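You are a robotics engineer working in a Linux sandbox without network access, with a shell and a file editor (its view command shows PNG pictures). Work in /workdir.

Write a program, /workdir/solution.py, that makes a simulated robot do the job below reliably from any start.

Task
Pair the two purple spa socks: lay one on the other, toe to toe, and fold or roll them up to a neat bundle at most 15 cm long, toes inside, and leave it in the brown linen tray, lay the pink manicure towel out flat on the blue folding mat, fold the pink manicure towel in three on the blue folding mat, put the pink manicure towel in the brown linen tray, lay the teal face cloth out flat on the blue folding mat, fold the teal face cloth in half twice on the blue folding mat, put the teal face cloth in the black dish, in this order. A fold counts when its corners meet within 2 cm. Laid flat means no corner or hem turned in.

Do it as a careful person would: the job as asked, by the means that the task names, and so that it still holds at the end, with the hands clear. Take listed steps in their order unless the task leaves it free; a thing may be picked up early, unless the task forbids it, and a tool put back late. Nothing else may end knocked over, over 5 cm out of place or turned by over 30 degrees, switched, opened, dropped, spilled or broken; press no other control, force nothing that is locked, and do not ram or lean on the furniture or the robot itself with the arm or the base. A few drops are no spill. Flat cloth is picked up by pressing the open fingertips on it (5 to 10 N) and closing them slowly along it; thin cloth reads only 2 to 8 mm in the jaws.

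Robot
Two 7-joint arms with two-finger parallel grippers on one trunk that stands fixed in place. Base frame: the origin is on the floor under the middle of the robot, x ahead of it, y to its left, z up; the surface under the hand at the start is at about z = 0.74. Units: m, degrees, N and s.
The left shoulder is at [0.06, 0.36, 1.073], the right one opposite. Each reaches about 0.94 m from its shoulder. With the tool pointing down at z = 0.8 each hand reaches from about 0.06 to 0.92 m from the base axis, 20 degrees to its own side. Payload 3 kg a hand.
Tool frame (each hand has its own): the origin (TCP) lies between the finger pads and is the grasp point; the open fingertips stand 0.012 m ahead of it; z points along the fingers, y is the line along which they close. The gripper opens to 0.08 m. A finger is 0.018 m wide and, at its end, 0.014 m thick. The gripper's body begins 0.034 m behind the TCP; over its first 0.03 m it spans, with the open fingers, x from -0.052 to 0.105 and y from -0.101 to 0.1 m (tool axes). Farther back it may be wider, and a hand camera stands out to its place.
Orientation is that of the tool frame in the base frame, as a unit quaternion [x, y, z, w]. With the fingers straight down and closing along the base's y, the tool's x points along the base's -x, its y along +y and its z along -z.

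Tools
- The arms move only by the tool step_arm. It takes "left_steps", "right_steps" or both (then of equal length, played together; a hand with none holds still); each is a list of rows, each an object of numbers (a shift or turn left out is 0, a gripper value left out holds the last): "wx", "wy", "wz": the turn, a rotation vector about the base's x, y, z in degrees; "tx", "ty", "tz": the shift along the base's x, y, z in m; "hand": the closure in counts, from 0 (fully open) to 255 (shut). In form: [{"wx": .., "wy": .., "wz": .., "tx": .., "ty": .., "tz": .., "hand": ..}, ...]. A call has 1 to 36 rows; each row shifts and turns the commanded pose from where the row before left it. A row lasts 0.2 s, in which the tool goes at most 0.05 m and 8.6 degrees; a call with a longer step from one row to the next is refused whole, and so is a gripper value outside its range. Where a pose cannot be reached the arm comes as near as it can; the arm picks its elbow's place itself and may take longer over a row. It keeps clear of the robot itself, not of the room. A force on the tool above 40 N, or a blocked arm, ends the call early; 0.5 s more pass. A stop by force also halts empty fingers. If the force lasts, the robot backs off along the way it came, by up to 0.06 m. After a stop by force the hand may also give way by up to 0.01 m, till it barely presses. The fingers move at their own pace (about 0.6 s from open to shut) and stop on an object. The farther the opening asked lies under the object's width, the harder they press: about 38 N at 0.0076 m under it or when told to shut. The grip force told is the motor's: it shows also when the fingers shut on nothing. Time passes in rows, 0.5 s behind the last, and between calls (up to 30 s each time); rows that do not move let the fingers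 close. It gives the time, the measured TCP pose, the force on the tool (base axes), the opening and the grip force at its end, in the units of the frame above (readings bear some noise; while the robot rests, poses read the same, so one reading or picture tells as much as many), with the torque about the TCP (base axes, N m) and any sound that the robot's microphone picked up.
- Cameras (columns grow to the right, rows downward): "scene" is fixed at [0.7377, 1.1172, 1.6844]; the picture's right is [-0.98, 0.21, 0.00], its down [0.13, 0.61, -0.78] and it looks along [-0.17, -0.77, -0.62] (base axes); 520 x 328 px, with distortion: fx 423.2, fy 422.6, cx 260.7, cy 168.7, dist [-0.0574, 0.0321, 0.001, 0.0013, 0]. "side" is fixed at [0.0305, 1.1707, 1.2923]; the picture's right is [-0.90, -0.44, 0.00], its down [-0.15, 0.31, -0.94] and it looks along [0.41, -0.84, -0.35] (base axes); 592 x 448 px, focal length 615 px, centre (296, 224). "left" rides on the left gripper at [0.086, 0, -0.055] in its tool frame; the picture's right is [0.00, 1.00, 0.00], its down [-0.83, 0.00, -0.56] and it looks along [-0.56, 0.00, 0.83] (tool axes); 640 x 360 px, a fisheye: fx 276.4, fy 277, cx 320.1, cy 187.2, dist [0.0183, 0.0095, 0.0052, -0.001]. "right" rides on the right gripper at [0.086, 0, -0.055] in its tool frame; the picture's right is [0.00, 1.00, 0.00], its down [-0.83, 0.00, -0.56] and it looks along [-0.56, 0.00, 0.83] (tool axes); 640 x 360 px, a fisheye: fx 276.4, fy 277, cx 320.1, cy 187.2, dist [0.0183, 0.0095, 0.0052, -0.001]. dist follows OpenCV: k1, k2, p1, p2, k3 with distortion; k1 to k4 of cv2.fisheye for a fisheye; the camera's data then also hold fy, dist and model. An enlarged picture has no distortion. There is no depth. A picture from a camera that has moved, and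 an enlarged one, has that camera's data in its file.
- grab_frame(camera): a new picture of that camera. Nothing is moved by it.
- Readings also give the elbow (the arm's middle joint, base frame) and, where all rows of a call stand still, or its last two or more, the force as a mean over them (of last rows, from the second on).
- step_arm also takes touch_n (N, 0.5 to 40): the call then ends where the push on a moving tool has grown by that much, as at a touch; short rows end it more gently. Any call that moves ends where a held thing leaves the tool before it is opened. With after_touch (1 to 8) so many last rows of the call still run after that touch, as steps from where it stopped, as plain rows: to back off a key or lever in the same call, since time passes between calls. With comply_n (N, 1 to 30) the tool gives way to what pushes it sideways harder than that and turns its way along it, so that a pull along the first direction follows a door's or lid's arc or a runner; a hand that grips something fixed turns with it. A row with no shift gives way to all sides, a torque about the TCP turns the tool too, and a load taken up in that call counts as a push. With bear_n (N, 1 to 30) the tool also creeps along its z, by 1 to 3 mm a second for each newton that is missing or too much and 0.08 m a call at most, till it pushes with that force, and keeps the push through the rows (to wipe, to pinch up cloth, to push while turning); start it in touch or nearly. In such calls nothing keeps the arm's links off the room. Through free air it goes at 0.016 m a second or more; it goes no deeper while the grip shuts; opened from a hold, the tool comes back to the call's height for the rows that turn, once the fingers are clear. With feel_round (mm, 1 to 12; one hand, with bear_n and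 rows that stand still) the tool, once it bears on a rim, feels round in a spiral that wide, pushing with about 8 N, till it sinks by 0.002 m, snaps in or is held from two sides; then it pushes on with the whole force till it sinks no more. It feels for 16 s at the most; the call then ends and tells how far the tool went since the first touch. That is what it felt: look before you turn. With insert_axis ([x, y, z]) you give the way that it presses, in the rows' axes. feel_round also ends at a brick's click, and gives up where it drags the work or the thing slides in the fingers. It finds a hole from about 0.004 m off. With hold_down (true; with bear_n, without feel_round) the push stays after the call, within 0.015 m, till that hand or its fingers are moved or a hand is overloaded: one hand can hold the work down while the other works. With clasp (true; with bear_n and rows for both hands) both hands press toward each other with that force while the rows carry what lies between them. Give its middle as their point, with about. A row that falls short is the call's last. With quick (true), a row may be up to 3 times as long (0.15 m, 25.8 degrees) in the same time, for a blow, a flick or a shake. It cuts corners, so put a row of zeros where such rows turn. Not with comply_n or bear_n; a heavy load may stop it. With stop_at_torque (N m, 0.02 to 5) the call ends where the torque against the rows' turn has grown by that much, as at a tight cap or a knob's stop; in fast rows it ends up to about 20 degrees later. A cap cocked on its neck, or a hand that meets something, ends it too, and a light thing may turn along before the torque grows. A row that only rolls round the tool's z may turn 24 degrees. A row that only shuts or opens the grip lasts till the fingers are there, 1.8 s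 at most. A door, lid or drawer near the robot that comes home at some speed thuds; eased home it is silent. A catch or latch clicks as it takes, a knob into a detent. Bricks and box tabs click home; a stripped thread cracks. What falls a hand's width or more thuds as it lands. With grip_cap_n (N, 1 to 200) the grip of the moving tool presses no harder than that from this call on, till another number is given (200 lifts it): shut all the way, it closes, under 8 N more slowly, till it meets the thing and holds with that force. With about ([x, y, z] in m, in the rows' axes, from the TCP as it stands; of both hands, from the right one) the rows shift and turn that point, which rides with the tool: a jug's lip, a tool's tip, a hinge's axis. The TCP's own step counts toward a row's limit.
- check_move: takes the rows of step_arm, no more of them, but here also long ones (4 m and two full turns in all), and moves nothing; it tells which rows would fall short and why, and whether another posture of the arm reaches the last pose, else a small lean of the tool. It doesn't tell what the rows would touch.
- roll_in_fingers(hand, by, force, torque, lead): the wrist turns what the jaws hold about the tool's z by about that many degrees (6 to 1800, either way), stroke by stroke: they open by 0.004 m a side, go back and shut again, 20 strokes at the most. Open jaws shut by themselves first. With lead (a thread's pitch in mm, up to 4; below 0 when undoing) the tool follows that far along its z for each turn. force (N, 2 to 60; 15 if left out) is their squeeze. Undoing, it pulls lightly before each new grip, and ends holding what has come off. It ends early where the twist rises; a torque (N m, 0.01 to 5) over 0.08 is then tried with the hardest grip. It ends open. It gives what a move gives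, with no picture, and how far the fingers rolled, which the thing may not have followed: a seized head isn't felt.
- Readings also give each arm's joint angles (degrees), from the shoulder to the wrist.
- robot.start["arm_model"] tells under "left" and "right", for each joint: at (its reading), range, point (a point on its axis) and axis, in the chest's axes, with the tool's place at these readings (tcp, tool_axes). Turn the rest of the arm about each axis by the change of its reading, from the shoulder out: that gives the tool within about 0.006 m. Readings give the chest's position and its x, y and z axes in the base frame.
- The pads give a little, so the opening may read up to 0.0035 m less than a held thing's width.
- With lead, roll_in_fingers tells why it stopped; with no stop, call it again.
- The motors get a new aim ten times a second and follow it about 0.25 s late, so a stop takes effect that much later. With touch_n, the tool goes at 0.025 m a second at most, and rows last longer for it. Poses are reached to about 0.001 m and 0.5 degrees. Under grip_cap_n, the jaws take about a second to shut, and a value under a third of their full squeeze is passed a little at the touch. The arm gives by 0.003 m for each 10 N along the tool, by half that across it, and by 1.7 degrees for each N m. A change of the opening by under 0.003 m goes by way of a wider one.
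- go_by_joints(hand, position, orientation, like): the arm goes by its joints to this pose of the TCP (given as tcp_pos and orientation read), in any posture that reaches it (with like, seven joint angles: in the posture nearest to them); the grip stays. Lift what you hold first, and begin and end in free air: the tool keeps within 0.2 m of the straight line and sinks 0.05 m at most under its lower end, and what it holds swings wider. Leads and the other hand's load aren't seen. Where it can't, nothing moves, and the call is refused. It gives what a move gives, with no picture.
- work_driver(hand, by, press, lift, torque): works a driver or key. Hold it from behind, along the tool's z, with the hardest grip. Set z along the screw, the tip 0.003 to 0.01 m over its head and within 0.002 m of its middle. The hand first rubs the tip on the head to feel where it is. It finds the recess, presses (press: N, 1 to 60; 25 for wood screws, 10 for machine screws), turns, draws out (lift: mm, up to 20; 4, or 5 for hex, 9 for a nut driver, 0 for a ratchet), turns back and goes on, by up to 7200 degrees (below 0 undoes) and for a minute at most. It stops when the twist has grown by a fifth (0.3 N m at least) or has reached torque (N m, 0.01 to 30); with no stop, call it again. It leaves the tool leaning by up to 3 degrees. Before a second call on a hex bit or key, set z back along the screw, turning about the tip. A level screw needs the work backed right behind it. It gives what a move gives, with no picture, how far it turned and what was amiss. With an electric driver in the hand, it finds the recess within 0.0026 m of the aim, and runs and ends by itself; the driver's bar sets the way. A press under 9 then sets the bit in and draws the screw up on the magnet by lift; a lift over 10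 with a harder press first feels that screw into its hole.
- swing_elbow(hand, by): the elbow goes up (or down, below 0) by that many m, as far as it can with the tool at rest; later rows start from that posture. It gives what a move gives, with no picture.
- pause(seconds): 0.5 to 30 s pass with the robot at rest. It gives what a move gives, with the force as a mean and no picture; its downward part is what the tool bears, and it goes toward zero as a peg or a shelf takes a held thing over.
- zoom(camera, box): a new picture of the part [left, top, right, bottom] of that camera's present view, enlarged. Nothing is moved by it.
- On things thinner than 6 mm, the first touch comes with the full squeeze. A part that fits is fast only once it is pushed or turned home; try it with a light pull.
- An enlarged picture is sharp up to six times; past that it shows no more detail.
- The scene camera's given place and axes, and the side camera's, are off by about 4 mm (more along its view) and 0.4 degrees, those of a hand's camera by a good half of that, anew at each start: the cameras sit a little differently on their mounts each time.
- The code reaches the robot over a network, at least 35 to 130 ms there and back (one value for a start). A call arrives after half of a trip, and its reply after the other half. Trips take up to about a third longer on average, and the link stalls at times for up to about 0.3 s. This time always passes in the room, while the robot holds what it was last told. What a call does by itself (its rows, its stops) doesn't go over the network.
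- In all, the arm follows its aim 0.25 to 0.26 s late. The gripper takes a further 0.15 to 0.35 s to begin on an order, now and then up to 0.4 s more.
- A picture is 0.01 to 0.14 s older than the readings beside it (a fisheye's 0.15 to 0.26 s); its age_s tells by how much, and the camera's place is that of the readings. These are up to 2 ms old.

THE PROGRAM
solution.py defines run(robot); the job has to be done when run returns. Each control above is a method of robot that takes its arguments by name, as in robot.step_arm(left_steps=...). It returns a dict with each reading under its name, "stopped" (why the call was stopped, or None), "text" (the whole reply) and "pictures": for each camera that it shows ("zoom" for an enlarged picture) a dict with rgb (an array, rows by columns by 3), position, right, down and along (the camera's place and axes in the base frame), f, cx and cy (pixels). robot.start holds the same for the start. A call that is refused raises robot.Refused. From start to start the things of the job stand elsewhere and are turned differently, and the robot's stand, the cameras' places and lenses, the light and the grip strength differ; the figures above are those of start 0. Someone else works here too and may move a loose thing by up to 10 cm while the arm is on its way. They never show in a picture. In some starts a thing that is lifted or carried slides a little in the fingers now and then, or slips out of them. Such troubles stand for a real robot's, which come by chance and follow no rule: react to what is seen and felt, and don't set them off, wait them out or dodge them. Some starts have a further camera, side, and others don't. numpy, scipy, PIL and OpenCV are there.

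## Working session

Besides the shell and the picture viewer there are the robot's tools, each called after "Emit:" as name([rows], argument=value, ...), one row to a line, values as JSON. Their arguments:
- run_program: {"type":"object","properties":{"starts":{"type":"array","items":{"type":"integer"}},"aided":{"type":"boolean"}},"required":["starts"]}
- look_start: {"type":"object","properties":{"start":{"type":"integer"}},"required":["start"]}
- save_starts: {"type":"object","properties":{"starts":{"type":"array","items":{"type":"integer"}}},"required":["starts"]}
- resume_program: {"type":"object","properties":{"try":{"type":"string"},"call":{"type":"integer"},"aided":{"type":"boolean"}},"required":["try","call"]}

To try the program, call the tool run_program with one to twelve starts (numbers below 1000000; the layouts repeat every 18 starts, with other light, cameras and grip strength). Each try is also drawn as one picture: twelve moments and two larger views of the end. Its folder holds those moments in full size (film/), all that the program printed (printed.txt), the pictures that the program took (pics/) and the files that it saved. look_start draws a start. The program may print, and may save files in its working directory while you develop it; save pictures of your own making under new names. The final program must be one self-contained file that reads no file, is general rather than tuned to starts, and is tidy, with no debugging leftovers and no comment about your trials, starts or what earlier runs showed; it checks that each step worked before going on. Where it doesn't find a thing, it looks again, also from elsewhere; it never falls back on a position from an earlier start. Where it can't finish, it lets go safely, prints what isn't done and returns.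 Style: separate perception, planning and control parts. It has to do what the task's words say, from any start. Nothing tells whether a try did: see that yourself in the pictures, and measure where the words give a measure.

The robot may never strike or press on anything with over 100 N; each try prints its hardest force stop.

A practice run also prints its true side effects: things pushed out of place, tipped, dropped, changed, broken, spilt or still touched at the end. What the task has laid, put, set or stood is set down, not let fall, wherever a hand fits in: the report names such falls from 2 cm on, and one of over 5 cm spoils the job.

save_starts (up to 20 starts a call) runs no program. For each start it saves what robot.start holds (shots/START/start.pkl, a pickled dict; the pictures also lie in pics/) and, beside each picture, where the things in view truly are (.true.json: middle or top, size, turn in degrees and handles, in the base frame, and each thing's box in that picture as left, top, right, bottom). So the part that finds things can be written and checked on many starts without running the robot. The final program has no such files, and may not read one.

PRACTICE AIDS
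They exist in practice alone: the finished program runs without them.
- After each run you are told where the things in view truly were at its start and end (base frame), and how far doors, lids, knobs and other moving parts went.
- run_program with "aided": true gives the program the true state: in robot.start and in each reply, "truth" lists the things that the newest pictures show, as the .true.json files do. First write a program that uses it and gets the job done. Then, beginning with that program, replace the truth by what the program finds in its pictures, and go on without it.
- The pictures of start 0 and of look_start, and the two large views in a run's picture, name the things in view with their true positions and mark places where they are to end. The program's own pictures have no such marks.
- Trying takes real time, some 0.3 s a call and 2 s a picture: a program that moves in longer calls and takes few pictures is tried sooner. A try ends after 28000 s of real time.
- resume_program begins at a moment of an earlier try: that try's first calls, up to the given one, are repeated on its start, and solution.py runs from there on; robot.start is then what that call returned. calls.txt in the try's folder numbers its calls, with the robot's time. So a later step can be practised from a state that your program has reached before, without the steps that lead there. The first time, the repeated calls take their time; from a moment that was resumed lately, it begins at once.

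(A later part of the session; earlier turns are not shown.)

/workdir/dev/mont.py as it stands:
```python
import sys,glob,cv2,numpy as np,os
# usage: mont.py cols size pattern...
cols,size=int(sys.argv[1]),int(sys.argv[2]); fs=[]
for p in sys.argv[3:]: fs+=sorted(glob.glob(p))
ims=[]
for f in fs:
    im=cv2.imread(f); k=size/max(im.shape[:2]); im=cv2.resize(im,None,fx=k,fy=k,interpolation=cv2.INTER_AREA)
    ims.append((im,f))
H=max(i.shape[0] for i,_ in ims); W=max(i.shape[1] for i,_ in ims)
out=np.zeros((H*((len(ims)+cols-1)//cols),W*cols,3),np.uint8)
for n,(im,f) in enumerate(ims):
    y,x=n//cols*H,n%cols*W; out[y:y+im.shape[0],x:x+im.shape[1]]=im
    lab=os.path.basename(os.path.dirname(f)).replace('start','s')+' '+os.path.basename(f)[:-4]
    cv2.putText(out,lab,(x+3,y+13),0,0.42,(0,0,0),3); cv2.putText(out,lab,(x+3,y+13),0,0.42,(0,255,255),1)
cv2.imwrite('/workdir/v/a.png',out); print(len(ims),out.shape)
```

Emit:
run_program(starts=[0,1,2,3,4,5,6,7,8,9,10,11], aided=true)

```text
start 0: the program ran to its end; ended at 152 s after 90 calls; force stops 0; side effects: none; picture: runs/009_start0/film.png
truly, at the start (base frame, m): brown linen tray top [0.469, -0.494, 0.744], turned 6.0 degrees; purple spa sock middle [0.521, 0.444, 0.743]; purple spa sock middle [0.52, 0.319, 0.743]; pink manicure towel middle [0.761, 0.143, 0.763]; blue folding mat top [0.48, -0.03, 0.743], turned -90.0 degrees; teal face cloth middle [0.805, -0.108, 0.759]; black dish top [0.798, -0.37, 0.744], turned 60.0 degrees; brown linen tray middle [0.469, -0.494, 0.755], turned 6.0 degrees; black dish middle [0.798, -0.37, 0.752], turned 60.0 degrees
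truly, at the end (base frame, m): brown linen tray top [0.469, -0.494, 0.744], turned 6.0 degrees; purple spa sock middle [0.51, -0.119, 0.755]; purple spa sock middle [0.433, -0.541, 0.756]; pink manicure towel middle [0.761, 0.143, 0.763]; blue folding mat top [0.48, -0.03, 0.743], turned -90.0 degrees; teal face cloth middle [0.805, -0.108, 0.759]; black dish top [0.798, -0.37, 0.744], turned 60.0 degrees; brown linen tray middle [0.469, -0.494, 0.755], turned 6.0 degrees; black dish middle [0.798, -0.37, 0.752], turned 60.0 degrees

start 1: the program ran to its end; ended at 163 s after 93 calls; force stops 0; side effects: none; picture: runs/009_start1/film.png
truly, at the start (base frame, m): brown linen tray top [0.425, -0.445, 0.744], turned -90.0 degrees; purple spa sock middle [0.471, 0.444, 0.743]; purple spa sock middle [0.469, 0.319, 0.743]; pink manicure towel middle [0.711, 0.144, 0.763]; blue folding mat top [0.43, -0.03, 0.743], turned -90.0 degrees; teal face cloth middle [0.704, -0.082, 0.758]; black dish top [0.79, -0.332, 0.744], turned 136.0 degrees; black dish middle [0.79, -0.332, 0.752], turned 136.0 degrees; brown linen tray middle [0.425, -0.445, 0.755], turned -90.0 degrees
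truly, at the end (base frame, m): brown linen tray top [0.425, -0.445, 0.744], turned -90.0 degrees; purple spa sock middle [0.441, -0.53, 0.769]; purple spa sock middle [0.435, -0.543, 0.762]; pink manicure towel middle [0.711, 0.144, 0.763]; blue folding mat top [0.43, -0.03, 0.743], turned -90.0 degrees; teal face cloth middle [0.704, -0.082, 0.758]; black dish top [0.79, -0.332, 0.744], turned 136.0 degrees; brown linen tray middle [0.425, -0.445, 0.755], turned -90.0 degrees; black dish middle [0.79, -0.332, 0.752], turned 136.0 degrees

start 2: the program ran to its end; ended at 148 s after 94 calls; force stops 0; side effects: none; picture: runs/009_start2/film.png
truly, at the start (base frame, m): brown linen tray top [0.457, -0.391, 0.744], turned -179.0 degrees; purple spa sock middle [0.521, 0.494, 0.743]; purple spa sock middle [0.519, 0.369, 0.743]; pink manicure towel middle [0.818, 0.236, 0.762]; blue folding mat top [0.48, 0.02, 0.743], turned -90.0 degrees; teal face cloth middle [0.793, -0.073, 0.757]; black dish top [0.815, -0.354, 0.744], turned -90.0 degrees; brown linen tray middle [0.457, -0.391, 0.755], turned -179.0 degrees
truly, at the end (base frame, m): brown linen tray top [0.457, -0.391, 0.744], turned -179.0 degrees; purple spa sock middle [0.453, -0.473, 0.771]; purple spa sock middle [0.449, -0.485, 0.768]; pink manicure towel middle [0.818, 0.236, 0.762]; blue folding mat top [0.48, 0.02, 0.743], turned -90.0 degrees; teal face cloth middle [0.793, -0.073, 0.757]; black dish top [0.815, -0.354, 0.744], turned -90.0 degrees; brown linen tray middle [0.457, -0.391, 0.755], turned -179.0 degrees; black dish middle [0.815, -0.354, 0.752], turned -90.0 degrees

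start 3: the program ran to its end; ended at 179 s after 94 calls; force stops 0; side effects: none; picture: runs/009_start3/film.png
truly, at the start (base frame, m): brown linen tray top [0.425, -0.545, 0.744], turned -90.0 degrees; purple spa sock middle [0.471, 0.344, 0.743]; purple spa sock middle [0.469, 0.219, 0.743]; pink manicure towel middle [0.711, 0.044, 0.763]; blue folding mat top [0.43, -0.13, 0.743], turned -90.0 degrees; teal face cloth middle [0.718, -0.185, 0.757]; black dish top [0.782, -0.42, 0.744], turned 93.0 degrees; brown linen tray middle [0.425, -0.545, 0.755], turned -90.0 degrees; black dish middle [0.782, -0.42, 0.752], turned 93.0 degrees
truly, at the end (base frame, m): brown linen tray top [0.425, -0.545, 0.744], turned -90.0 degrees; purple spa sock middle [0.36, -0.586, 0.752]; purple spa sock middle [0.38, -0.138, 0.748]; pink manicure towel middle [0.711, 0.044, 0.763]; blue folding mat top [0.43, -0.13, 0.743], turned -90.0 degrees; teal face cloth middle [0.718, -0.185, 0.757]; black dish top [0.782, -0.42, 0.744], turned 93.0 degrees; brown linen tray middle [0.425, -0.545, 0.755], turned -90.0 degrees; black dish middle [0.782, -0.42, 0.752], turned 93.0 degrees

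start 4: the program ran to its end; ended at 159 s after 91 calls; force stops 0; side effects: none; picture: runs/009_start4/film.png
truly, at the start (base frame, m): brown linen tray top [0.425, -0.445, 0.744], turned -90.0 degrees; purple spa sock middle [0.471, 0.444, 0.743]; purple spa sock middle [0.47, 0.319, 0.743]; pink manicure towel middle [0.711, 0.143, 0.763]; blue folding mat top [0.43, -0.03, 0.743], turned -90.0 degrees; teal face cloth middle [0.725, -0.109, 0.759]; black dish top [0.751, -0.37, 0.744], turned -158.0 degrees; brown linen tray middle [0.425, -0.445, 0.755], turned -90.0 degrees
truly, at the end (base frame, m): brown linen tray top [0.425, -0.445, 0.744], turned -90.0 degrees; purple spa sock middle [0.429, -0.541, 0.768]; purple spa sock middle [0.43, -0.538, 0.766]; pink manicure towel middle [0.711, 0.143, 0.763]; blue folding mat top [0.43, -0.03, 0.743], turned -90.0 degrees; teal face cloth middle [0.725, -0.109, 0.759]; black dish top [0.751, -0.37, 0.744], turned -158.0 degrees; brown linen tray middle [0.425, -0.445, 0.755], turned -90.0 degrees; black dish middle [0.751, -0.37, 0.752], turned -158.0 degrees

start 5: the program ran to its end; ended at 155 s after 95 calls; force stops 0; side effects: none; picture: runs/009_start5/film.png
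truly, at the start (base frame, m): brown linen tray top [0.425, -0.445, 0.744], turned -90.0 degrees; purple spa sock middle [0.471, 0.444, 0.743]; purple spa sock middle [0.469, 0.319, 0.743]; pink manicure towel middle [0.711, 0.144, 0.763]; blue folding mat top [0.43, -0.03, 0.743], turned -90.0 degrees; teal face cloth middle [0.73, -0.114, 0.758]; black dish top [0.754, -0.412, 0.744], turned -109.0 degrees; brown linen tray middle [0.425, -0.445, 0.755], turned -90.0 degrees
truly, at the end (base frame, m): brown linen tray top [0.425, -0.445, 0.744], turned -90.0 degrees; purple spa sock middle [0.422, -0.53, 0.768]; purple spa sock middle [0.404, -0.531, 0.761]; pink manicure towel middle [0.711, 0.144, 0.763]; blue folding mat top [0.43, -0.03, 0.743], turned -90.0 degrees; teal face cloth middle [0.73, -0.114, 0.758]; black dish top [0.754, -0.412, 0.744], turned -109.0 degrees; brown linen tray middle [0.425, -0.445, 0.755], turned -90.0 degrees; black dish middle [0.754, -0.412, 0.752], turned -109.0 degrees

start 6: the program ran to its end; ended at 165 s after 88 calls; force stops 3, the hardest at 40 N; side effects: none; picture: runs/009_start6/film.png
truly, at the start (base frame, m): brown linen tray top [0.425, -0.445, 0.744], turned -90.0 degrees; purple spa sock middle [0.471, 0.444, 0.743]; purple spa sock middle [0.47, 0.319, 0.743]; pink manicure towel middle [0.766, 0.172, 0.763]; blue folding mat top [0.43, -0.03, 0.743], turned -90.0 degrees; teal face cloth middle [0.714, -0.106, 0.758]; black dish top [0.792, -0.381, 0.744], turned -144.0 degrees; brown linen tray middle [0.425, -0.445, 0.755], turned -90.0 degrees; black dish middle [0.792, -0.381, 0.752], turned -144.0 degrees
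truly, at the end (base frame, m): brown linen tray top [0.425, -0.445, 0.744], turned -90.0 degrees; purple spa sock middle [0.471, 0.444, 0.743]; purple spa sock middle [0.47, 0.319, 0.743]; pink manicure towel middle [0.428, -0.03, 0.752]; blue folding mat top [0.43, -0.03, 0.743], turned -90.0 degrees; teal face cloth middle [0.714, -0.106, 0.758]; black dish top [0.792, -0.381, 0.744], turned -144.0 degrees; brown linen tray middle [0.425, -0.445, 0.755], turned -90.0 degrees

start 7: the program ran to its end; ended at 157 s after 89 calls; force stops 0; side effects: none; picture: runs/009_start7/film.png
truly, at the start (base frame, m): brown linen tray top [0.432, -0.414, 0.744], turned -180.0 degrees; purple spa sock middle [0.521, 0.494, 0.743]; purple spa sock middle [0.519, 0.369, 0.743]; pink manicure towel middle [0.761, 0.194, 0.763]; blue folding mat top [0.48, 0.02, 0.743], turned -90.0 degrees; teal face cloth middle [0.754, -0.056, 0.757]; black dish top [0.804, -0.343, 0.744], turned 165.0 degrees; black dish middle [0.804, -0.343, 0.752], turned 165.0 degrees; brown linen tray middle [0.432, -0.414, 0.755], turned -180.0 degrees
truly, at the end (base frame, m): brown linen tray top [0.432, -0.414, 0.744], turned -180.0 degrees; purple spa sock middle [0.521, 0.494, 0.743]; purple spa sock middle [0.519, 0.369, 0.743]; pink manicure towel middle [0.761, 0.194, 0.763]; blue folding mat top [0.48, 0.02, 0.743], turned -90.0 degrees; teal face cloth middle [0.518, 0.053, 0.754]; black dish top [0.804, -0.343, 0.744], turned 165.0 degrees; brown linen tray middle [0.432, -0.414, 0.755], turned -180.0 degrees

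start 8: the program ran to its end; ended at 169 s after 112 calls; force stops 1, the hardest at 40 N; side effects: none; picture: runs/009_start8/film.png
truly, at the start (base frame, m): brown linen tray top [0.425, -0.395, 0.744], turned -90.0 degrees; purple spa sock middle [0.471, 0.494, 0.743]; purple spa sock middle [0.47, 0.369, 0.743]; pink manicure towel middle [0.712, 0.193, 0.763]; blue folding mat top [0.43, 0.02, 0.743], turned -90.0 degrees; teal face cloth middle [0.718, -0.036, 0.757]; black dish top [0.754, -0.255, 0.744], turned 102.0 degrees; black dish middle [0.754, -0.255, 0.752], turned 102.0 degrees; brown linen tray middle [0.425, -0.395, 0.755], turned -90.0 degrees
truly, at the end (base frame, m): brown linen tray top [0.425, -0.395, 0.744], turned -90.0 degrees; purple spa sock middle [0.471, 0.494, 0.743]; purple spa sock middle [0.47, 0.369, 0.743]; pink manicure towel middle [0.48, 0.123, 0.753]; blue folding mat top [0.43, 0.02, 0.743], turned -90.0 degrees; teal face cloth middle [0.718, -0.036, 0.757]; black dish top [0.754, -0.255, 0.744], turned 102.0 degrees; brown linen tray middle [0.425, -0.395, 0.755], turned -90.0 degrees

start 9: the program ran to its end; ended at 159 s after 76 calls; force stops 0; side effects: none; picture: runs/009_start9/film.png
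truly, at the start (base frame, m): brown linen tray top [0.425, -0.445, 0.744], turned -90.0 degrees; purple spa sock middle [0.471, 0.444, 0.743]; purple spa sock middle [0.47, 0.319, 0.743]; pink manicure towel middle [0.773, 0.175, 0.762]; blue folding mat top [0.43, -0.03, 0.743], turned -90.0 degrees; teal face cloth middle [0.775, -0.064, 0.757]; black dish top [0.725, -0.402, 0.744], turned 14.0 degrees; brown linen tray middle [0.425, -0.445, 0.755], turned -90.0 degrees
truly, at the end (base frame, m): brown linen tray top [0.425, -0.445, 0.744], turned -90.0 degrees; purple spa sock middle [0.471, 0.444, 0.743]; purple spa sock middle [0.47, 0.319, 0.743]; pink manicure towel middle [0.773, 0.175, 0.762]; blue folding mat top [0.43, -0.03, 0.743], turned -90.0 degrees; teal face cloth middle [0.439, -0.046, 0.754]; black dish top [0.725, -0.402, 0.744], turned 14.0 degrees

start 10: the program ran to its end; ended at 166 s after 86 calls; force stops 0; side effects: none; picture: runs/009_start10/film.png
truly, at the start (base frame, m): brown linen tray top [0.397, -0.439, 0.744], turned 4.0 degrees; purple spa sock middle [0.471, 0.494, 0.743]; purple spa sock middle [0.47, 0.369, 0.743]; pink manicure towel middle [0.764, 0.185, 0.762]; blue folding mat top [0.43, 0.02, 0.743], turned -90.0 degrees; teal face cloth middle [0.718, -0.036, 0.757]; black dish top [0.719, -0.265, 0.744], turned 98.0 degrees; black dish middle [0.719, -0.265, 0.752], turned 98.0 degrees; brown linen tray middle [0.397, -0.439, 0.755], turned 4.0 degrees
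truly, at the end (base frame, m): brown linen tray top [0.397, -0.439, 0.744], turned 4.0 degrees; purple spa sock middle [0.471, 0.494, 0.743]; purple spa sock middle [0.47, 0.369, 0.743]; pink manicure towel middle [0.451, 0.034, 0.75]; blue folding mat top [0.43, 0.02, 0.743], turned -90.0 degrees; teal face cloth middle [0.718, -0.036, 0.757]; black dish top [0.719, -0.265, 0.744], turned 98.0 degrees; brown linen tray middle [0.397, -0.439, 0.755], turned 4.0 degrees

start 11: the program ran to its end; ended at 148 s after 78 calls; force stops 0; side effects: none; picture: runs/009_start11/film.png
truly, at the start (base frame, m): brown linen tray top [0.425, -0.445, 0.744], turned -90.0 degrees; purple spa sock middle [0.471, 0.444, 0.743]; purple spa sock middle [0.469, 0.319, 0.743]; pink manicure towel middle [0.711, 0.144, 0.763]; blue folding mat top [0.43, -0.03, 0.743], turned -90.0 degrees; teal face cloth middle [0.758, -0.076, 0.757]; black dish top [0.744, -0.333, 0.744], turned -88.0 degrees; brown linen tray middle [0.425, -0.445, 0.755], turned -90.0 degrees; black dish middle [0.744, -0.333, 0.752], turned -88.0 degrees
truly, at the end (base frame, m): brown linen tray top [0.425, -0.445, 0.744], turned -90.0 degrees; purple spa sock middle [0.471, 0.444, 0.743]; purple spa sock middle [0.469, 0.319, 0.743]; pink manicure towel middle [0.711, 0.144, 0.763]; blue folding mat top [0.43, -0.03, 0.743], turned -90.0 degrees; teal face cloth middle [0.452, -0.056, 0.754]; black dish top [0.744, -0.333, 0.744], turned -88.0 degrees
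```

```bash
cd /workdir; python3 dev/rows.py 220 '009*start[0-5]' 'one|pair|half|bundle|tray|foldend|carried' 9; for s in 0 1 2 3 4 5; do echo == $s; grep -v "pic \|check" runs/009_start$s/log.txt | cut -c1-170; done
```

```text
(1008, 1980, 3)
== 0
[4|23s] {'c': {'pink': array([0.761, 0.143]), 'teal': array([ 0.805, -0.108])}, 'dishyaw': 60.0, 'trayyaw': 6.0, 'drag': 0.02, 'toe': (0.045, 0.05, 0), 'cuff': (0.014, 0.
[18|102s] pinch {'left': ((0.7546, 6.6), 0.7549, 0.0029, 4.2)}
[25|215s] held 0.0028
[31|251s] toe confusion
[31|251s] base [ 0.4353 -0.1898] [ 0.4663 -0.0351] [0.3747 0.139 ] 0.0239775
[46|336s] pinch {'left': ((0.7546, 8.2), 0.7547, 0.0031, 6.6)}
[53|450s] held 0.0033
[62|539s] pair 0.028912 None
[77|735s] pinch {'right': ((0.7617, 5.4), 0.7597, 0.004, 6.6)}
[80|796s] folded 0.004 2.0
[88|854s] half -0.11767782924484817 0.19811442121412243
[104|928s] pinch {'right': ((0.7592, 7.9), 0.7578, 0.0028, 8.2)}
[107|958s] folded 0.0026 -0.5
[114|987s] bundle 0.13480774366344803 0.13348359785833466 [0.7545 0.7859 0.7954]
[129|1092s] pinch {'right': ((0.7749, -0.3), 0.7622, 0.0071, 8.6)}
[135|1172s] carried 0.0066
[139|1241s] down 3.6
[152|1336s] intray 0.23074376503563335 0.11253211648775038
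== 1
[4|23s] {'c': {'pink': array([0.711, 0.144]), 'teal': array([ 0.704, -0.082])}, 'dishyaw': 136.0, 'trayyaw': -90.0, 'drag': 0.06, 'toe': (0.025, 0.06, 4), 'cuff': (0.014,
[19|98s] pinch {'left': ((0.7546, 5.5), 0.7546, 0.0031, 9.3)}
[27|203s] held 0.0027
[33|258s] toe confusion
[33|258s] base [ 0.3831 -0.1836] [ 0.4185 -0.0395] [0.3291 0.1376] 0.023109499999999998
[50|353s] pinch {'left': ((0.7547, 7.5), 0.7545, 0.0034, 6.2)}
[57|477s] held 0.0032
[67|568s] pair 0.026483 (array([0.3342, 0.1273]), array([ 0.4182, -0.054 ]), array([ 0.3772, -0.2082]))
[84|723s] pinch {'right': ((0.758, 7.9), 0.7584, 0.008, 6.7)}
[87|761s] folded 0.0074 3.9
[96|809s] half -0.007064550569641368 0.19985190651712212
[113|925s] pinch {'right': ((0.7595, 4.5), 0.7595, 0.0037, 7.5)}
[116|947s] folded 0.0034 0.6
[128|1002s] bundle 0.18553974482599486 0.1016224120870239 [0.7483 0.7692 0.7851]
[143|1214s] pinch {'right': ((0.7612, 0.2), 0.7588, 0.0122, 6.9)}
[149|1421s] carried 0.0117
[152|1493s] down 0.9
[163|1532s] intray 0.13129754321775464 0.10483833518215639
== 2
[4|23s] {'c': {'pink': array([0.818, 0.236]), 'teal': array([ 0.793, -0.073])}, 'dishyaw': -90.0, 'trayyaw': -179.0, 'drag': 0.02, 'toe': (0.05, 0.07, 0), 'cuff': (0.014,
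[18|98s] pinch {'left': ((0.7546, 12.1), 0.7548, 0.0022, 7.2)}
[25|178s] held 0.0021
[31|224s] toe confusion
[31|224s] base [ 0.4343 -0.1353] [0.4888 0.0029] [0.4102 0.1793] 0.0240575
[44|295s] pinch {'left': ((0.7548, 5.1), 0.7548, 0.0024, 5.5)}
[52|397s] held 0.0025
[61|513s] lag {'left': array([ 0.002,  0.001, -0.008]), 'right': array([-0.001, -0.   , -0.   ])} {'left': (array([  0.54,   0.12,   1.01,   0.  , -22.  ,   0.  ]), 0.548
[63|525s] pair 0.0273945 (array([0.4227, 0.1753]), array([ 0.4881, -0.0084]), array([ 0.4346, -0.1438]))
[74|681s] pinch {'right': ((0.7592, 6.4), 0.7591, 0.0081, 6.1)}
[77|753s] folded 0.008 6.2
[86|819s] half -0.007413911851633441 0.19208289344362262
[98|869s] pinch {'right': ((0.7589, 6.1), 0.7596, 0.0033, 7.7)}
[100|891s] folded 0.0034 0.8
[109|957s] bundle 0.10667480548109051 0.09990883777422684 [0.7642 0.7898 0.8051]
[128|1136s] pinch {'right': ((0.7752, 1.7), 0.7647, 0.0178, 9.0)}
[133|1477s] carried 0.0169
[135|1555s] down 1.7
[148|1627s] intray 0.11389828174632974 0.08960828703942794
== 3
[5|25s] {'c': {'pink': array([0.711, 0.044]), 'teal': array([ 0.718, -0.185])}, 'dishyaw': 93.0, 'trayyaw': -90.0, 'drag': 0.06, 'toe': (0.045, 0.05, 0), 'cuff': (0.018, 
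[23|174s] pinch {'left': ((0.7546, 5.5), 0.7547, 0.0023, 6.3)}
[31|254s] held 0.0022
[41|310s] toe confusion
[41|310s] base [ 0.3867 -0.2781] [ 0.4102 -0.1392] [0.3306 0.04  ] 0.022022
[62|452s] pinch {'left': ((0.7545, 8.6), 0.7548, 0.0024, 5.8)}
[70|577s] held 0.0023
[81|672s] pair 0.0242275 (array([0.3293, 0.0354]), array([ 0.4121, -0.1503]), array([ 0.3821, -0.2964]))
[92|821s] pinch {'right': ((0.7602, 5.8), 0.7605, 0.0084, 9.1)}
[94|874s] folded 0.0081 7.7
[104|942s] half -0.004339995750208955 0.1872815110833858
[123|1087s] pinch {'right': ((0.7618, 5.4), 0.7621, 0.0051, 8.4)}
[125|1111s] folded 0.0049 1.0
[138|1256s] bundle 0.19137342735270735 0.0915539554099881 [0.7505 0.7677 0.7948]
[159|1660s] pinch {'right': ((0.7767, 1.3), 0.7685, 0.0028, 6.0)}
[165|1722s] carried 0.0027
[170|1755s] down 0.4
[179|1791s] intray 0.2672474511947499 0.13963734574718006
== 4
[4|21s] {'c': {'pink': array([0.711, 0.143]), 'teal': array([ 0.725, -0.109])}, 'dishyaw': -158.0, 'trayyaw': -90.0, 'drag': 0.02, 'toe': (0.025, 0.06, 4), 'cuff': (0.018
[18|104s] pinch {'left': ((0.7547, 5.4), 0.7545, 0.0029, 10.1)}
[26|192s] held 0.0029
[34|262s] toe confusion
[34|262s] base [ 0.3845 -0.1879] [ 0.4118 -0.0255] [0.338  0.1346] 0.021192
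[48|323s] pinch {'left': ((0.7547, 7.7), 0.7544, 0.0031, 7.6)}
[55|425s] held 0.0032
[64|510s] pair 0.02473 (array([0.3275, 0.136 ]), array([ 0.4184, -0.0312]), array([ 0.3812, -0.1896]))
[78|730s] pinch {'right': ((0.7585, 7.2), 0.7584, 0.0071, 6.4)}
[81|786s] folded 0.007 2.2
[90|849s] half 0.0036942066648133786 0.21969114173633475
[111|994s] pinch {'right': ((0.7607, 6.3), 0.7574, 0.0035, 7.5)}
[114|1015s] folded 0.0031 -0.2
[122|1041s] bundle 0.17447068450653347 0.10936627486422316 [0.7564 0.7696 0.7833]
[139|1316s] pinch {'right': ((0.7603, 1.4), 0.7608, 0.0145, 4.4)}
[145|1546s] carried 0.0138
[148|1589s] down 0.3
[159|1644s] intray 0.1639540843749623 0.0846449331376806
== 5
[4|23s] {'c': {'pink': array([0.711, 0.144]), 'teal': array([ 0.73 , -0.114])}, 'dishyaw': -109.0, 'trayyaw': -90.0, 'drag': 0.06, 'toe': (0.05, 0.07, 0), 'cuff': (0.018,
[19|96s] pinch {'left': ((0.7545, 6.3), 0.7549, 0.0022, 4.5)}
[27|185s] held 0.0021
[34|250s] toe confusion
[34|250s] base [ 0.3975 -0.1833] [ 0.4314 -0.0343] [0.3533 0.1197] 0.020576999999999998
[48|329s] pinch {'left': ((0.7546, 7.6), 0.7547, 0.0031, 6.4)}
[56|443s] held 0.003
[66|574s] pair 0.0227785 (array([0.3512, 0.1149]), array([ 0.4269, -0.0481]), array([ 0.4022, -0.1977]))
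[81|716s] pinch {'right': ((0.7598, 4.5), 0.7594, 0.0085, 7.1)}
[84|743s] folded 0.0084 6.9
[93|803s] half -0.015142892262154076 0.17515923199948052
[109|924s] pinch {'right': ((0.7632, 6.5), 0.763, 0.0069, 5.9)}
[111|945s] folded 0.0066 1.4
[119|985s] bundle 0.11177721177384072 0.11058669830204339 [0.7676 0.7871 0.8022]
[136|1277s] pinch {'right': ((0.7814, 0.1), 0.778, 0.0118, 2.3)}
[141|1526s] carried 0.0115
[143|1578s] down 15.8
[149|1660s] lag {'right': array([ 0.003,  0.   , -0.008])} {'right': (array([ 0.42, -0.53,  0.84, 89.92, -0.  ,  0.32]), 0.316)}
[155|1684s] intray 0.1389788339273648 0.12937256310630194
```

View /workdir/v/a.png

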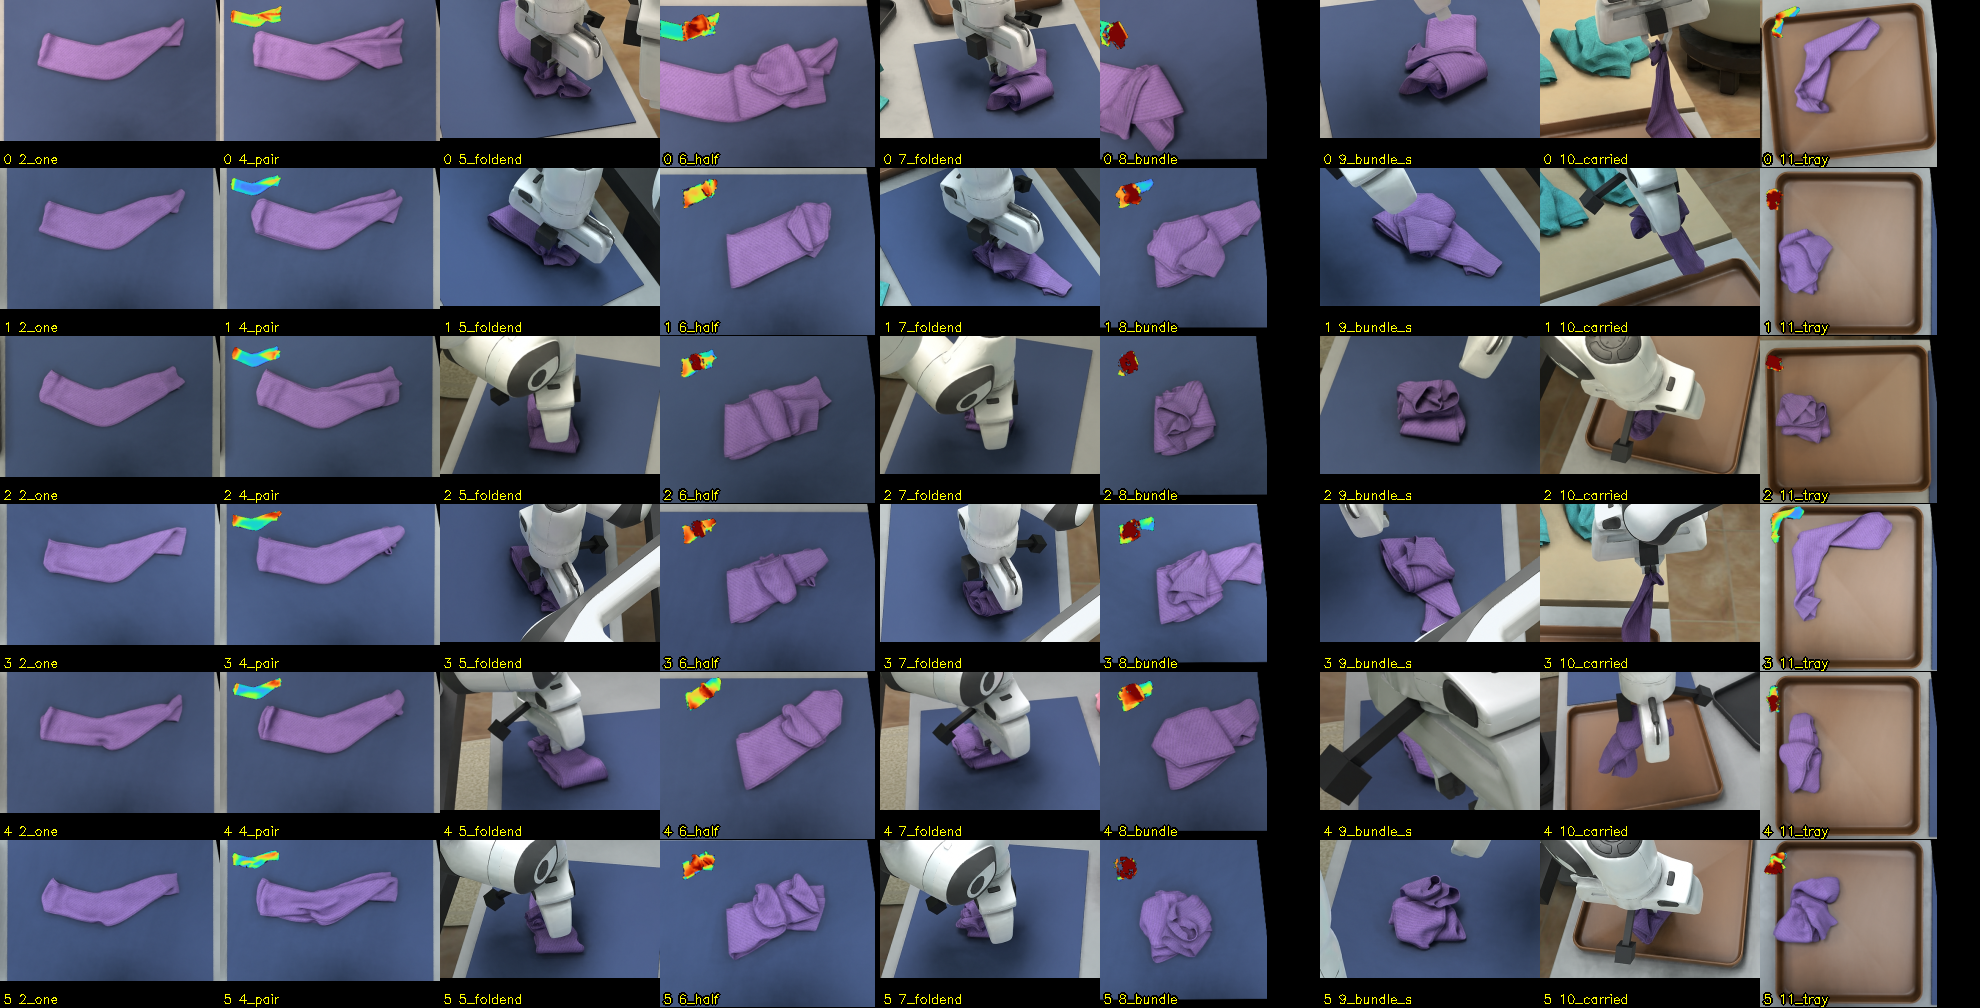

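```bash
cd /workdir; python3 dev/mont.py 6 330 'runs/009_start[0-5]/m001*' 'runs/009_start[0-5]/m002*'; cp v/a.png v/b.png;  python3 dev/rows.py 320 '009*start[6-9],009*start1?' 'one|two|flat|end' 6; for s in 6 7 8 9 10 11; do echo == $s; grep -v "pic " runs/009_start$s/log.txt | cut -c1-190; done
```

```text
12 (422, 1980, 3)
(1464, 1920, 3)
== 6
[9|43s] shape [0.1757 0.2302 0.1757 0.2302] stray 1.0000 area 0.0243 [0.7812 0.8045 0.8067]
[21|99s] pinch {'left': ((0.7719, 3.3), 0.7702, 0.0039, 7.0)}
[30|175s] unfurled 0.0035 -124.6867224271545
[45|253s] shape [0.2705 0.1489 0.4359 0.1478] stray 0.0266 area 0.0434 [0.7597 0.7753 0.7802]
[61|356s] pinch {'right': ((0.7688, 5.8), 0.7651, 0.0073, 6.3)}
[68|413s] unfurled 0.0002 15.476090156252411
[77|453s] shape [0.1539 0.3108 0.2052 0.3566] stray 0.0174 area 0.0504 [0.7557 0.7691 0.7727]
[77|457s] check every row is in reach
[84|467s] lag {'left': array([0.047, 0.053, 0.101]), 'right': array([-0.028, -0.092,  0.102])} {'left': (array([ 0.36, -0.18,  0.85,  8.68, 22.  ,  0.  ]), 0.511), 'right': (array([  0.49,  
[89|485s] shape [0.1569 0.3082 0.2047 0.3576] stray 0.0186 area 0.0503 [0.7548 0.7684 0.7722]
[89|486s] check every row is in reach
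[103|542s] pinch {'left': ((0.7631, 6.2), 0.7631, 0.0029, 7.3), 'right': ((0.7606, 7.0), 0.7608, 0.0, 8.5)}
[119|611s] shape [0.1495 0.314  0.2071 0.3581] stray 0.0171 area 0.0508 [0.7538 0.7672 0.7717]
[119|613s] check every row is in reach
[132|664s] stopped: stopped in row 3 (right hand): the held thing left the tool; the commanded pose is now the measured one
[132|664s] pinch {'left': ((0.7632, 6.2), 0.7646, 0.0064, 3.5), 'right': ((0.761, 5.0), 0.7618, 0.0028, 2.4)}
[143|679s] taut True False 0.32426220871387407 [(0.0085, [-0.9, 0.8, 0.2]), (0.0074, [-0.2, 0.4, 0.4])]
[143|681s] check every row is in reach
[143|681s] lay 8.787314331974642 -90 [-1. -0.] 0.205
[150|694s] laid [(0.0085, [0.5, 1.2, 0.4]), (0.007, [1.7, 0.5, 6.3])]
[153|707s] stopped: stopped in row 3 (left hand): the force on the tool passed its limit at 40 N (the readings are from after the stop); the commanded
[155|711s] stopped: stopped in row 3 (left hand): the force on the tool passed its limit at 40 N (the readings are from after the stop); the commanded
[157|722s] stopped: stopped in row 4 (left hand): the force on the tool passed its limit at 40 N (the readings are from after the stop); the commanded
[165|739s] shape [0.1339 0.3307 0.2099 0.3597] stray 0.0157 area 0.0516 [0.7539 0.7663 0.7711]
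== 7
[9|36s] shape [0.1472 0.081  0.2121 0.3502] stray 1.0000 area 0.0240 [0.7696 0.7954 0.8129]
[20|73s] pinch {'left': ((0.7561, 6.1), 0.7559, 0.0036, 7.4)}
[27|118s] unfurled 0.0032 -23.24743806073826
[34|153s] shape [0.3072 0.2087 0.234  0.1027] stray 0.0286 area 0.0378 [0.7531 0.7722 0.7743]
[34|154s] check every row is in reach
[53|213s] pinch {'left': ((0.7649, 4.9), 0.7644, 0.0034, 7.0), 'right': ((0.7616, 6.6), 0.7613, 0.0, 6.8)}
[69|285s] shape [0.3008 0.216  0.2274 0.1008] stray 0.0267 area 0.0379 [0.7536 0.7728 0.7759]
[69|286s] check every row is in reach
[88|370s] pinch {'left': ((0.7615, 5.9), 0.7611, 0.0066, 7.4), 'right': ((0.7661, 5.9), 0.7655, 0.0075, 8.2)}
[95|417s] taut True False 0.17877516606061372 [(0.0037, [0.5, -0.2, -0.6]), (0.004, [-1.2, 1.4, -0.3])]
[95|420s] check every row is in reach
[95|420s] lay -18.832167111599716 0 [-0.  1.] 0.215
[100|469s] laid [(0.0038, [1.1, -3.4, 4.9]), (0.0044, [-3.0, -8.0, 11.6])]
[111|520s] shape [0.2712 0.1631 0.2712 0.1631] stray 1.0000 area 0.0297 [0.757  0.7789 0.7813]
[111|521s] check every row is in reach
[124|577s] pinch {'left': ((0.7628, 4.5), 0.7632, 0.0, 7.6), 'right': ((0.7605, 6.5), 0.7608, 0.0075, 8.3)}
[134|618s] shape [0.2659 0.1619 0.2659 0.1619] stray 1.0000 area 0.0295 [0.7554 0.7777 0.7796]
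[134|619s] check every row is in reach
[147|665s] pinch {'left': ((0.7622, 5.1), 0.7627, 0.0, 7.2), 'right': ((0.7603, 6.7), 0.7606, 0.0069, 6.8)}
[157|703s] shape [0.2659 0.1626 0.2659 0.1626] stray 1.0000 area 0.0297 [0.7551 0.7775 0.7798]
== 8
[9|45s] shape [0.1786 0.2304 0.1786 0.2304] stray 1.0000 area 0.0238 [0.7785 0.7977 0.8062]
[21|128s] pinch {'left': ((0.7651, 6.1), 0.7614, 0.0001, 5.6)}
[28|170s] shape [0.1861 0.2383 0.1861 0.2383] stray 1.0000 area 0.0271 [0.7723 0.7894 0.7928]
[41|239s] pinch {'left': ((0.7667, 4.2), 0.7633, 0.004, 6.3)}
[48|288s] unfurled 0.0035 -56.00949845275113
[55|326s] shape [0.2113 0.4096 0.2113 0.4096] stray 1.0000 area 0.0510 [0.7514 0.7659 0.7693]
[55|328s] check every row is in reach
[70|394s] stopped: stopped in row 2 (right hand): the held thing left the tool; the commanded pose is now the measured one
[70|394s] pinch {'left': ((0.7633, 4.3), 0.764, 0.0118, 3.3), 'right': ((0.7608, 6.5), 0.7615, 0.0156, 3.0)}
[76|416s] taut True False 0.335889594956438 [(0.0149, [0.1, 0.4, 0.1]), (0.0155, [0.0, -0.3, 0.1])]
[76|418s] check every row is in reach
[76|418s] lay -144.31559954771706 -90 [-1. -0.] 0.205
[81|435s] laid [(0.0149, [0.3, 0.2, -0.9]), (0.0155, [0.0, -0.6, -0.9])]
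[95|514s] shape [0.2089 0.4031 0.2089 0.4031] stray 1.0000 area 0.0511 [0.7541 0.7658 0.7695]
[95|515s] check every row is in reach
[106|563s] stopped: stopped in row 2 (right hand): the held thing left the tool; the commanded pose is now the measured one
[106|563s] pinch {'left': ((0.7633, 4.3), 0.7635, 0.0181, 3.2), 'right': ((0.7605, 7.1), 0.7616, 0.0148, 3.1)}
[114|584s] taut True False 0.3358577675147621 [(0.015, [-0.5, -0.3, 0.2]), (0.0151, [0.9, -0.4, 0.5])]
[114|585s] check every row is in reach
[114|585s] lay -143.92337701096528 -90 [-1. -0.] 0.205
[119|599s] laid [(0.015, [-0.4, -0.5, 0.4]), (0.0151, [0.0, 0.1, -1.4])]
[132|678s] shape [0.2079 0.4008 0.2079 0.4008] stray 1.0000 area 0.0511 [0.7525 0.7641 0.7684]
[132|679s] check every row is in reach
[144|723s] stopped: stopped in row 3 (left hand): the held thing left the tool; the commanded pose is now the measured one
[144|723s] pinch {'left': ((0.7626, 6.2), 0.7642, 0.0063, 3.7), 'right': ((0.7606, 6.4), 0.7617, 0.0048, 3.8)}
[151|767s] taut True False 0.33854815019432616 [(0.0076, [0.3, 0.0, -0.4]), (0.008, [0.2, 0.0, 0.1])]
[151|768s] check every row is in reach
[151|768s] lay -143.1467761795202 -90 [-1. -0.] 0.205
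[156|797s] laid [(0.0081, [3.1, -0.4, 4.4]), (0.008, [-0.4, -0.9, 0.3])]
[162|841s] stopped: stopped in row 4 (right hand): the force on the tool passed its limit at 40 N (the readings are from after the stop); the commande
[169|857s] shape [0.2516 0.2246 0.3543 0.1137] stray 0.0199 area 0.0465 [0.7573 0.771  0.7728]
== 9
[9|40s] shape [0.1666 0.1725 0.1123 0.2106] stray 0.0264 area 0.0243 [0.7622 0.7888 0.7959]
[18|76s] pinch {'left': ((0.7563, 6.3), 0.7559, 0.0047, 6.5)}
[25|111s] unfurled 0.0047 -40.36964905216806
[34|144s] shape [0.2138 0.169  0.1018 0.3714] stray 0.0314 area 0.0314 [0.7607 0.7723 0.7789]
[34|146s] check every row is in reach
[52|226s] pinch {'left': ((0.7627, 5.5), 0.7623, 0.0, 6.0), 'right': ((0.7714, 5.6), 0.7618, 0.0, 6.9)}
[66|273s] shape [0.2186 0.1594 0.1082 0.3735] stray 0.0348 area 0.0313 [0.7598 0.7691 0.7719]
[66|275s] check every row is in reach
[82|356s] pinch {'left': ((0.763, 4.9), 0.7621, 0.0, 7.2), 'right': ((0.7608, 6.5), 0.7607, 0.0001, 7.1)}
[96|421s] shape [0.2079 0.169  0.1037 0.3589] stray 0.0303 area 0.0313 [0.759  0.7691 0.7713]
[96|423s] check every row is in reach
[113|497s] pinch {'left': ((0.7626, 6.3), 0.7627, 0.0002, 6.9), 'right': ((0.7606, 6.6), 0.761, 0.0, 8.0)}
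[127|563s] shape [0.2063 0.1698 0.1045 0.3579] stray 0.0293 area 0.0314 [0.7608 0.7704 0.773 ]
[127|565s] check every row is in reach
[144|630s] pinch {'left': ((0.7628, 6.0), 0.7621, 0.0, 8.0), 'right': ((0.7608, 6.7), 0.761, 0.0002, 6.7)}
[159|689s] shape [0.1692 0.1599 0.1391 0.3458] stray 1.0000 area 0.0312 [0.7592 0.7696 0.772 ]
== 10
[10|37s] shape [0.2185 0.124  0.1145 0.2271] stray 0.0293 area 0.0243 [0.7829 0.7921 0.8021]
[22|103s] pinch {'left': ((0.7749, 2.1), 0.7689, 0.0034, 6.3)}
[29|150s] unfurled 0.0037 -4.390827036020568
[42|194s] shape [0.4091 0.252  0.3841 0.1159] stray 0.0278 area 0.0678 [0.7498 0.769  0.7776]
[42|197s] check every row is in reach
[53|252s] pinch {'left': ((0.7591, 6.1), 0.7587, 0.0, 7.1), 'right': ((0.759, 7.0), 0.7588, 0.0, 7.7)}
[67|333s] shape [0.4055 0.2534 0.386  0.1167] stray 0.0278 area 0.0678 [0.7482 0.7668 0.777 ]
[67|336s] check every row is in reach
[77|375s] stopped: stopped in row 3 (left hand): the held thing left the tool; the commanded pose is now the measured one
[77|375s] pinch {'left': ((0.7588, 7.8), 0.7596, 0.0076, 5.1), 'right': ((0.7584, 7.3), 0.7594, 0.0081, 4.1)}
[80|383s] taut True False 0.3480039367593418 [(0.0074, [0.0, 0.2, 0.2]), (0.0074, [-0.4, 0.6, 0.5])]
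[80|384s] check every row is in reach
[80|384s] lay -85.97321775695556 -90 [-1. -0.] 0.205
[85|405s] laid [(0.0074, [-0.3, -0.2, 0.0]), (0.0074, [-0.2, -0.1, -0.9])]
[97|466s] shape [0.4046 0.2538 0.3881 0.1185] stray 0.0277 area 0.0679 [0.7477 0.7657 0.7747]
[97|468s] check every row is in reach
[113|536s] pinch {'left': ((0.7602, 5.9), 0.7589, 0.0, 8.3), 'right': ((0.7588, 5.4), 0.7601, 0.0076, 7.5)}
[128|603s] shape [0.4004 0.2542 0.3917 0.1194] stray 0.0278 area 0.0676 [0.7482 0.7675 0.7758]
[128|604s] check every row is in reach
[145|681s] pinch {'left': ((0.7609, 5.5), 0.7608, 0.0068, 8.5), 'right': ((0.7607, 6.3), 0.7605, 0.0, 6.8)}
[166|764s] shape [0.3978 0.2558 0.3866 0.1189] stray 0.0286 area 0.0677 [0.7478 0.7642 0.7751]
== 11
[9|44s] shape [0.1865 0.1558 0.1089 0.2324] stray 0.0289 area 0.0241 [0.7586 0.7868 0.8055]
[19|71s] pinch {'left': ((0.7561, 6.6), 0.756, 0.0044, 6.8)}
[28|121s] lag {'left': array([ 0.003, -0.006,  0.005])} {'left': (array([  0.43,  -0.19,   0.76, -36.08,   0.  ,   0.  ]), 0.583)}
[28|121s] unfurled 0.0042 -36.080761728944395
[37|158s] shape [0.2088 0.1371 0.1372 0.389 ] stray 1.0000 area 0.0305 [0.7589 0.7695 0.7721]
[37|160s] check every row is in reach
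[51|220s] pinch {'left': ((0.7624, 6.6), 0.7622, 0.0, 6.7), 'right': ((0.7667, 3.8), 0.7644, 0.0001, 6.1)}
[66|288s] shape [0.2204 0.1174 0.1474 0.3931] stray 1.0000 area 0.0303 [0.757  0.7685 0.7702]
[66|290s] check every row is in reach
[84|373s] pinch {'left': ((0.7618, 8.1), 0.7623, 0.0002, 7.7), 'right': ((0.7623, 5.0), 0.7608, 0.0002, 6.6)}
[99|432s] shape [0.2179 0.1251 0.1384 0.3899] stray 1.0000 area 0.0295 [0.7582 0.7701 0.7722]
[99|434s] check every row is in reach
[110|474s] pinch {'left': ((0.7621, 6.6), 0.762, 0.0026, 8.0), 'right': ((0.761, 5.6), 0.7607, 0.0003, 7.1)}
[120|515s] shape [0.2141 0.1288 0.1349 0.3848] stray 1.0000 area 0.0293 [0.7565 0.7697 0.7714]
[120|517s] check every row is in reach
[132|557s] pinch {'left': ((0.7627, 5.7), 0.7625, 0.0031, 6.0), 'right': ((0.7608, 5.4), 0.7609, 0.0001, 8.5)}
[148|616s] shape [0.1675 0.1543 0.1421 0.3545] stray 1.0000 area 0.0293 [0.757  0.7704 0.7722]
```

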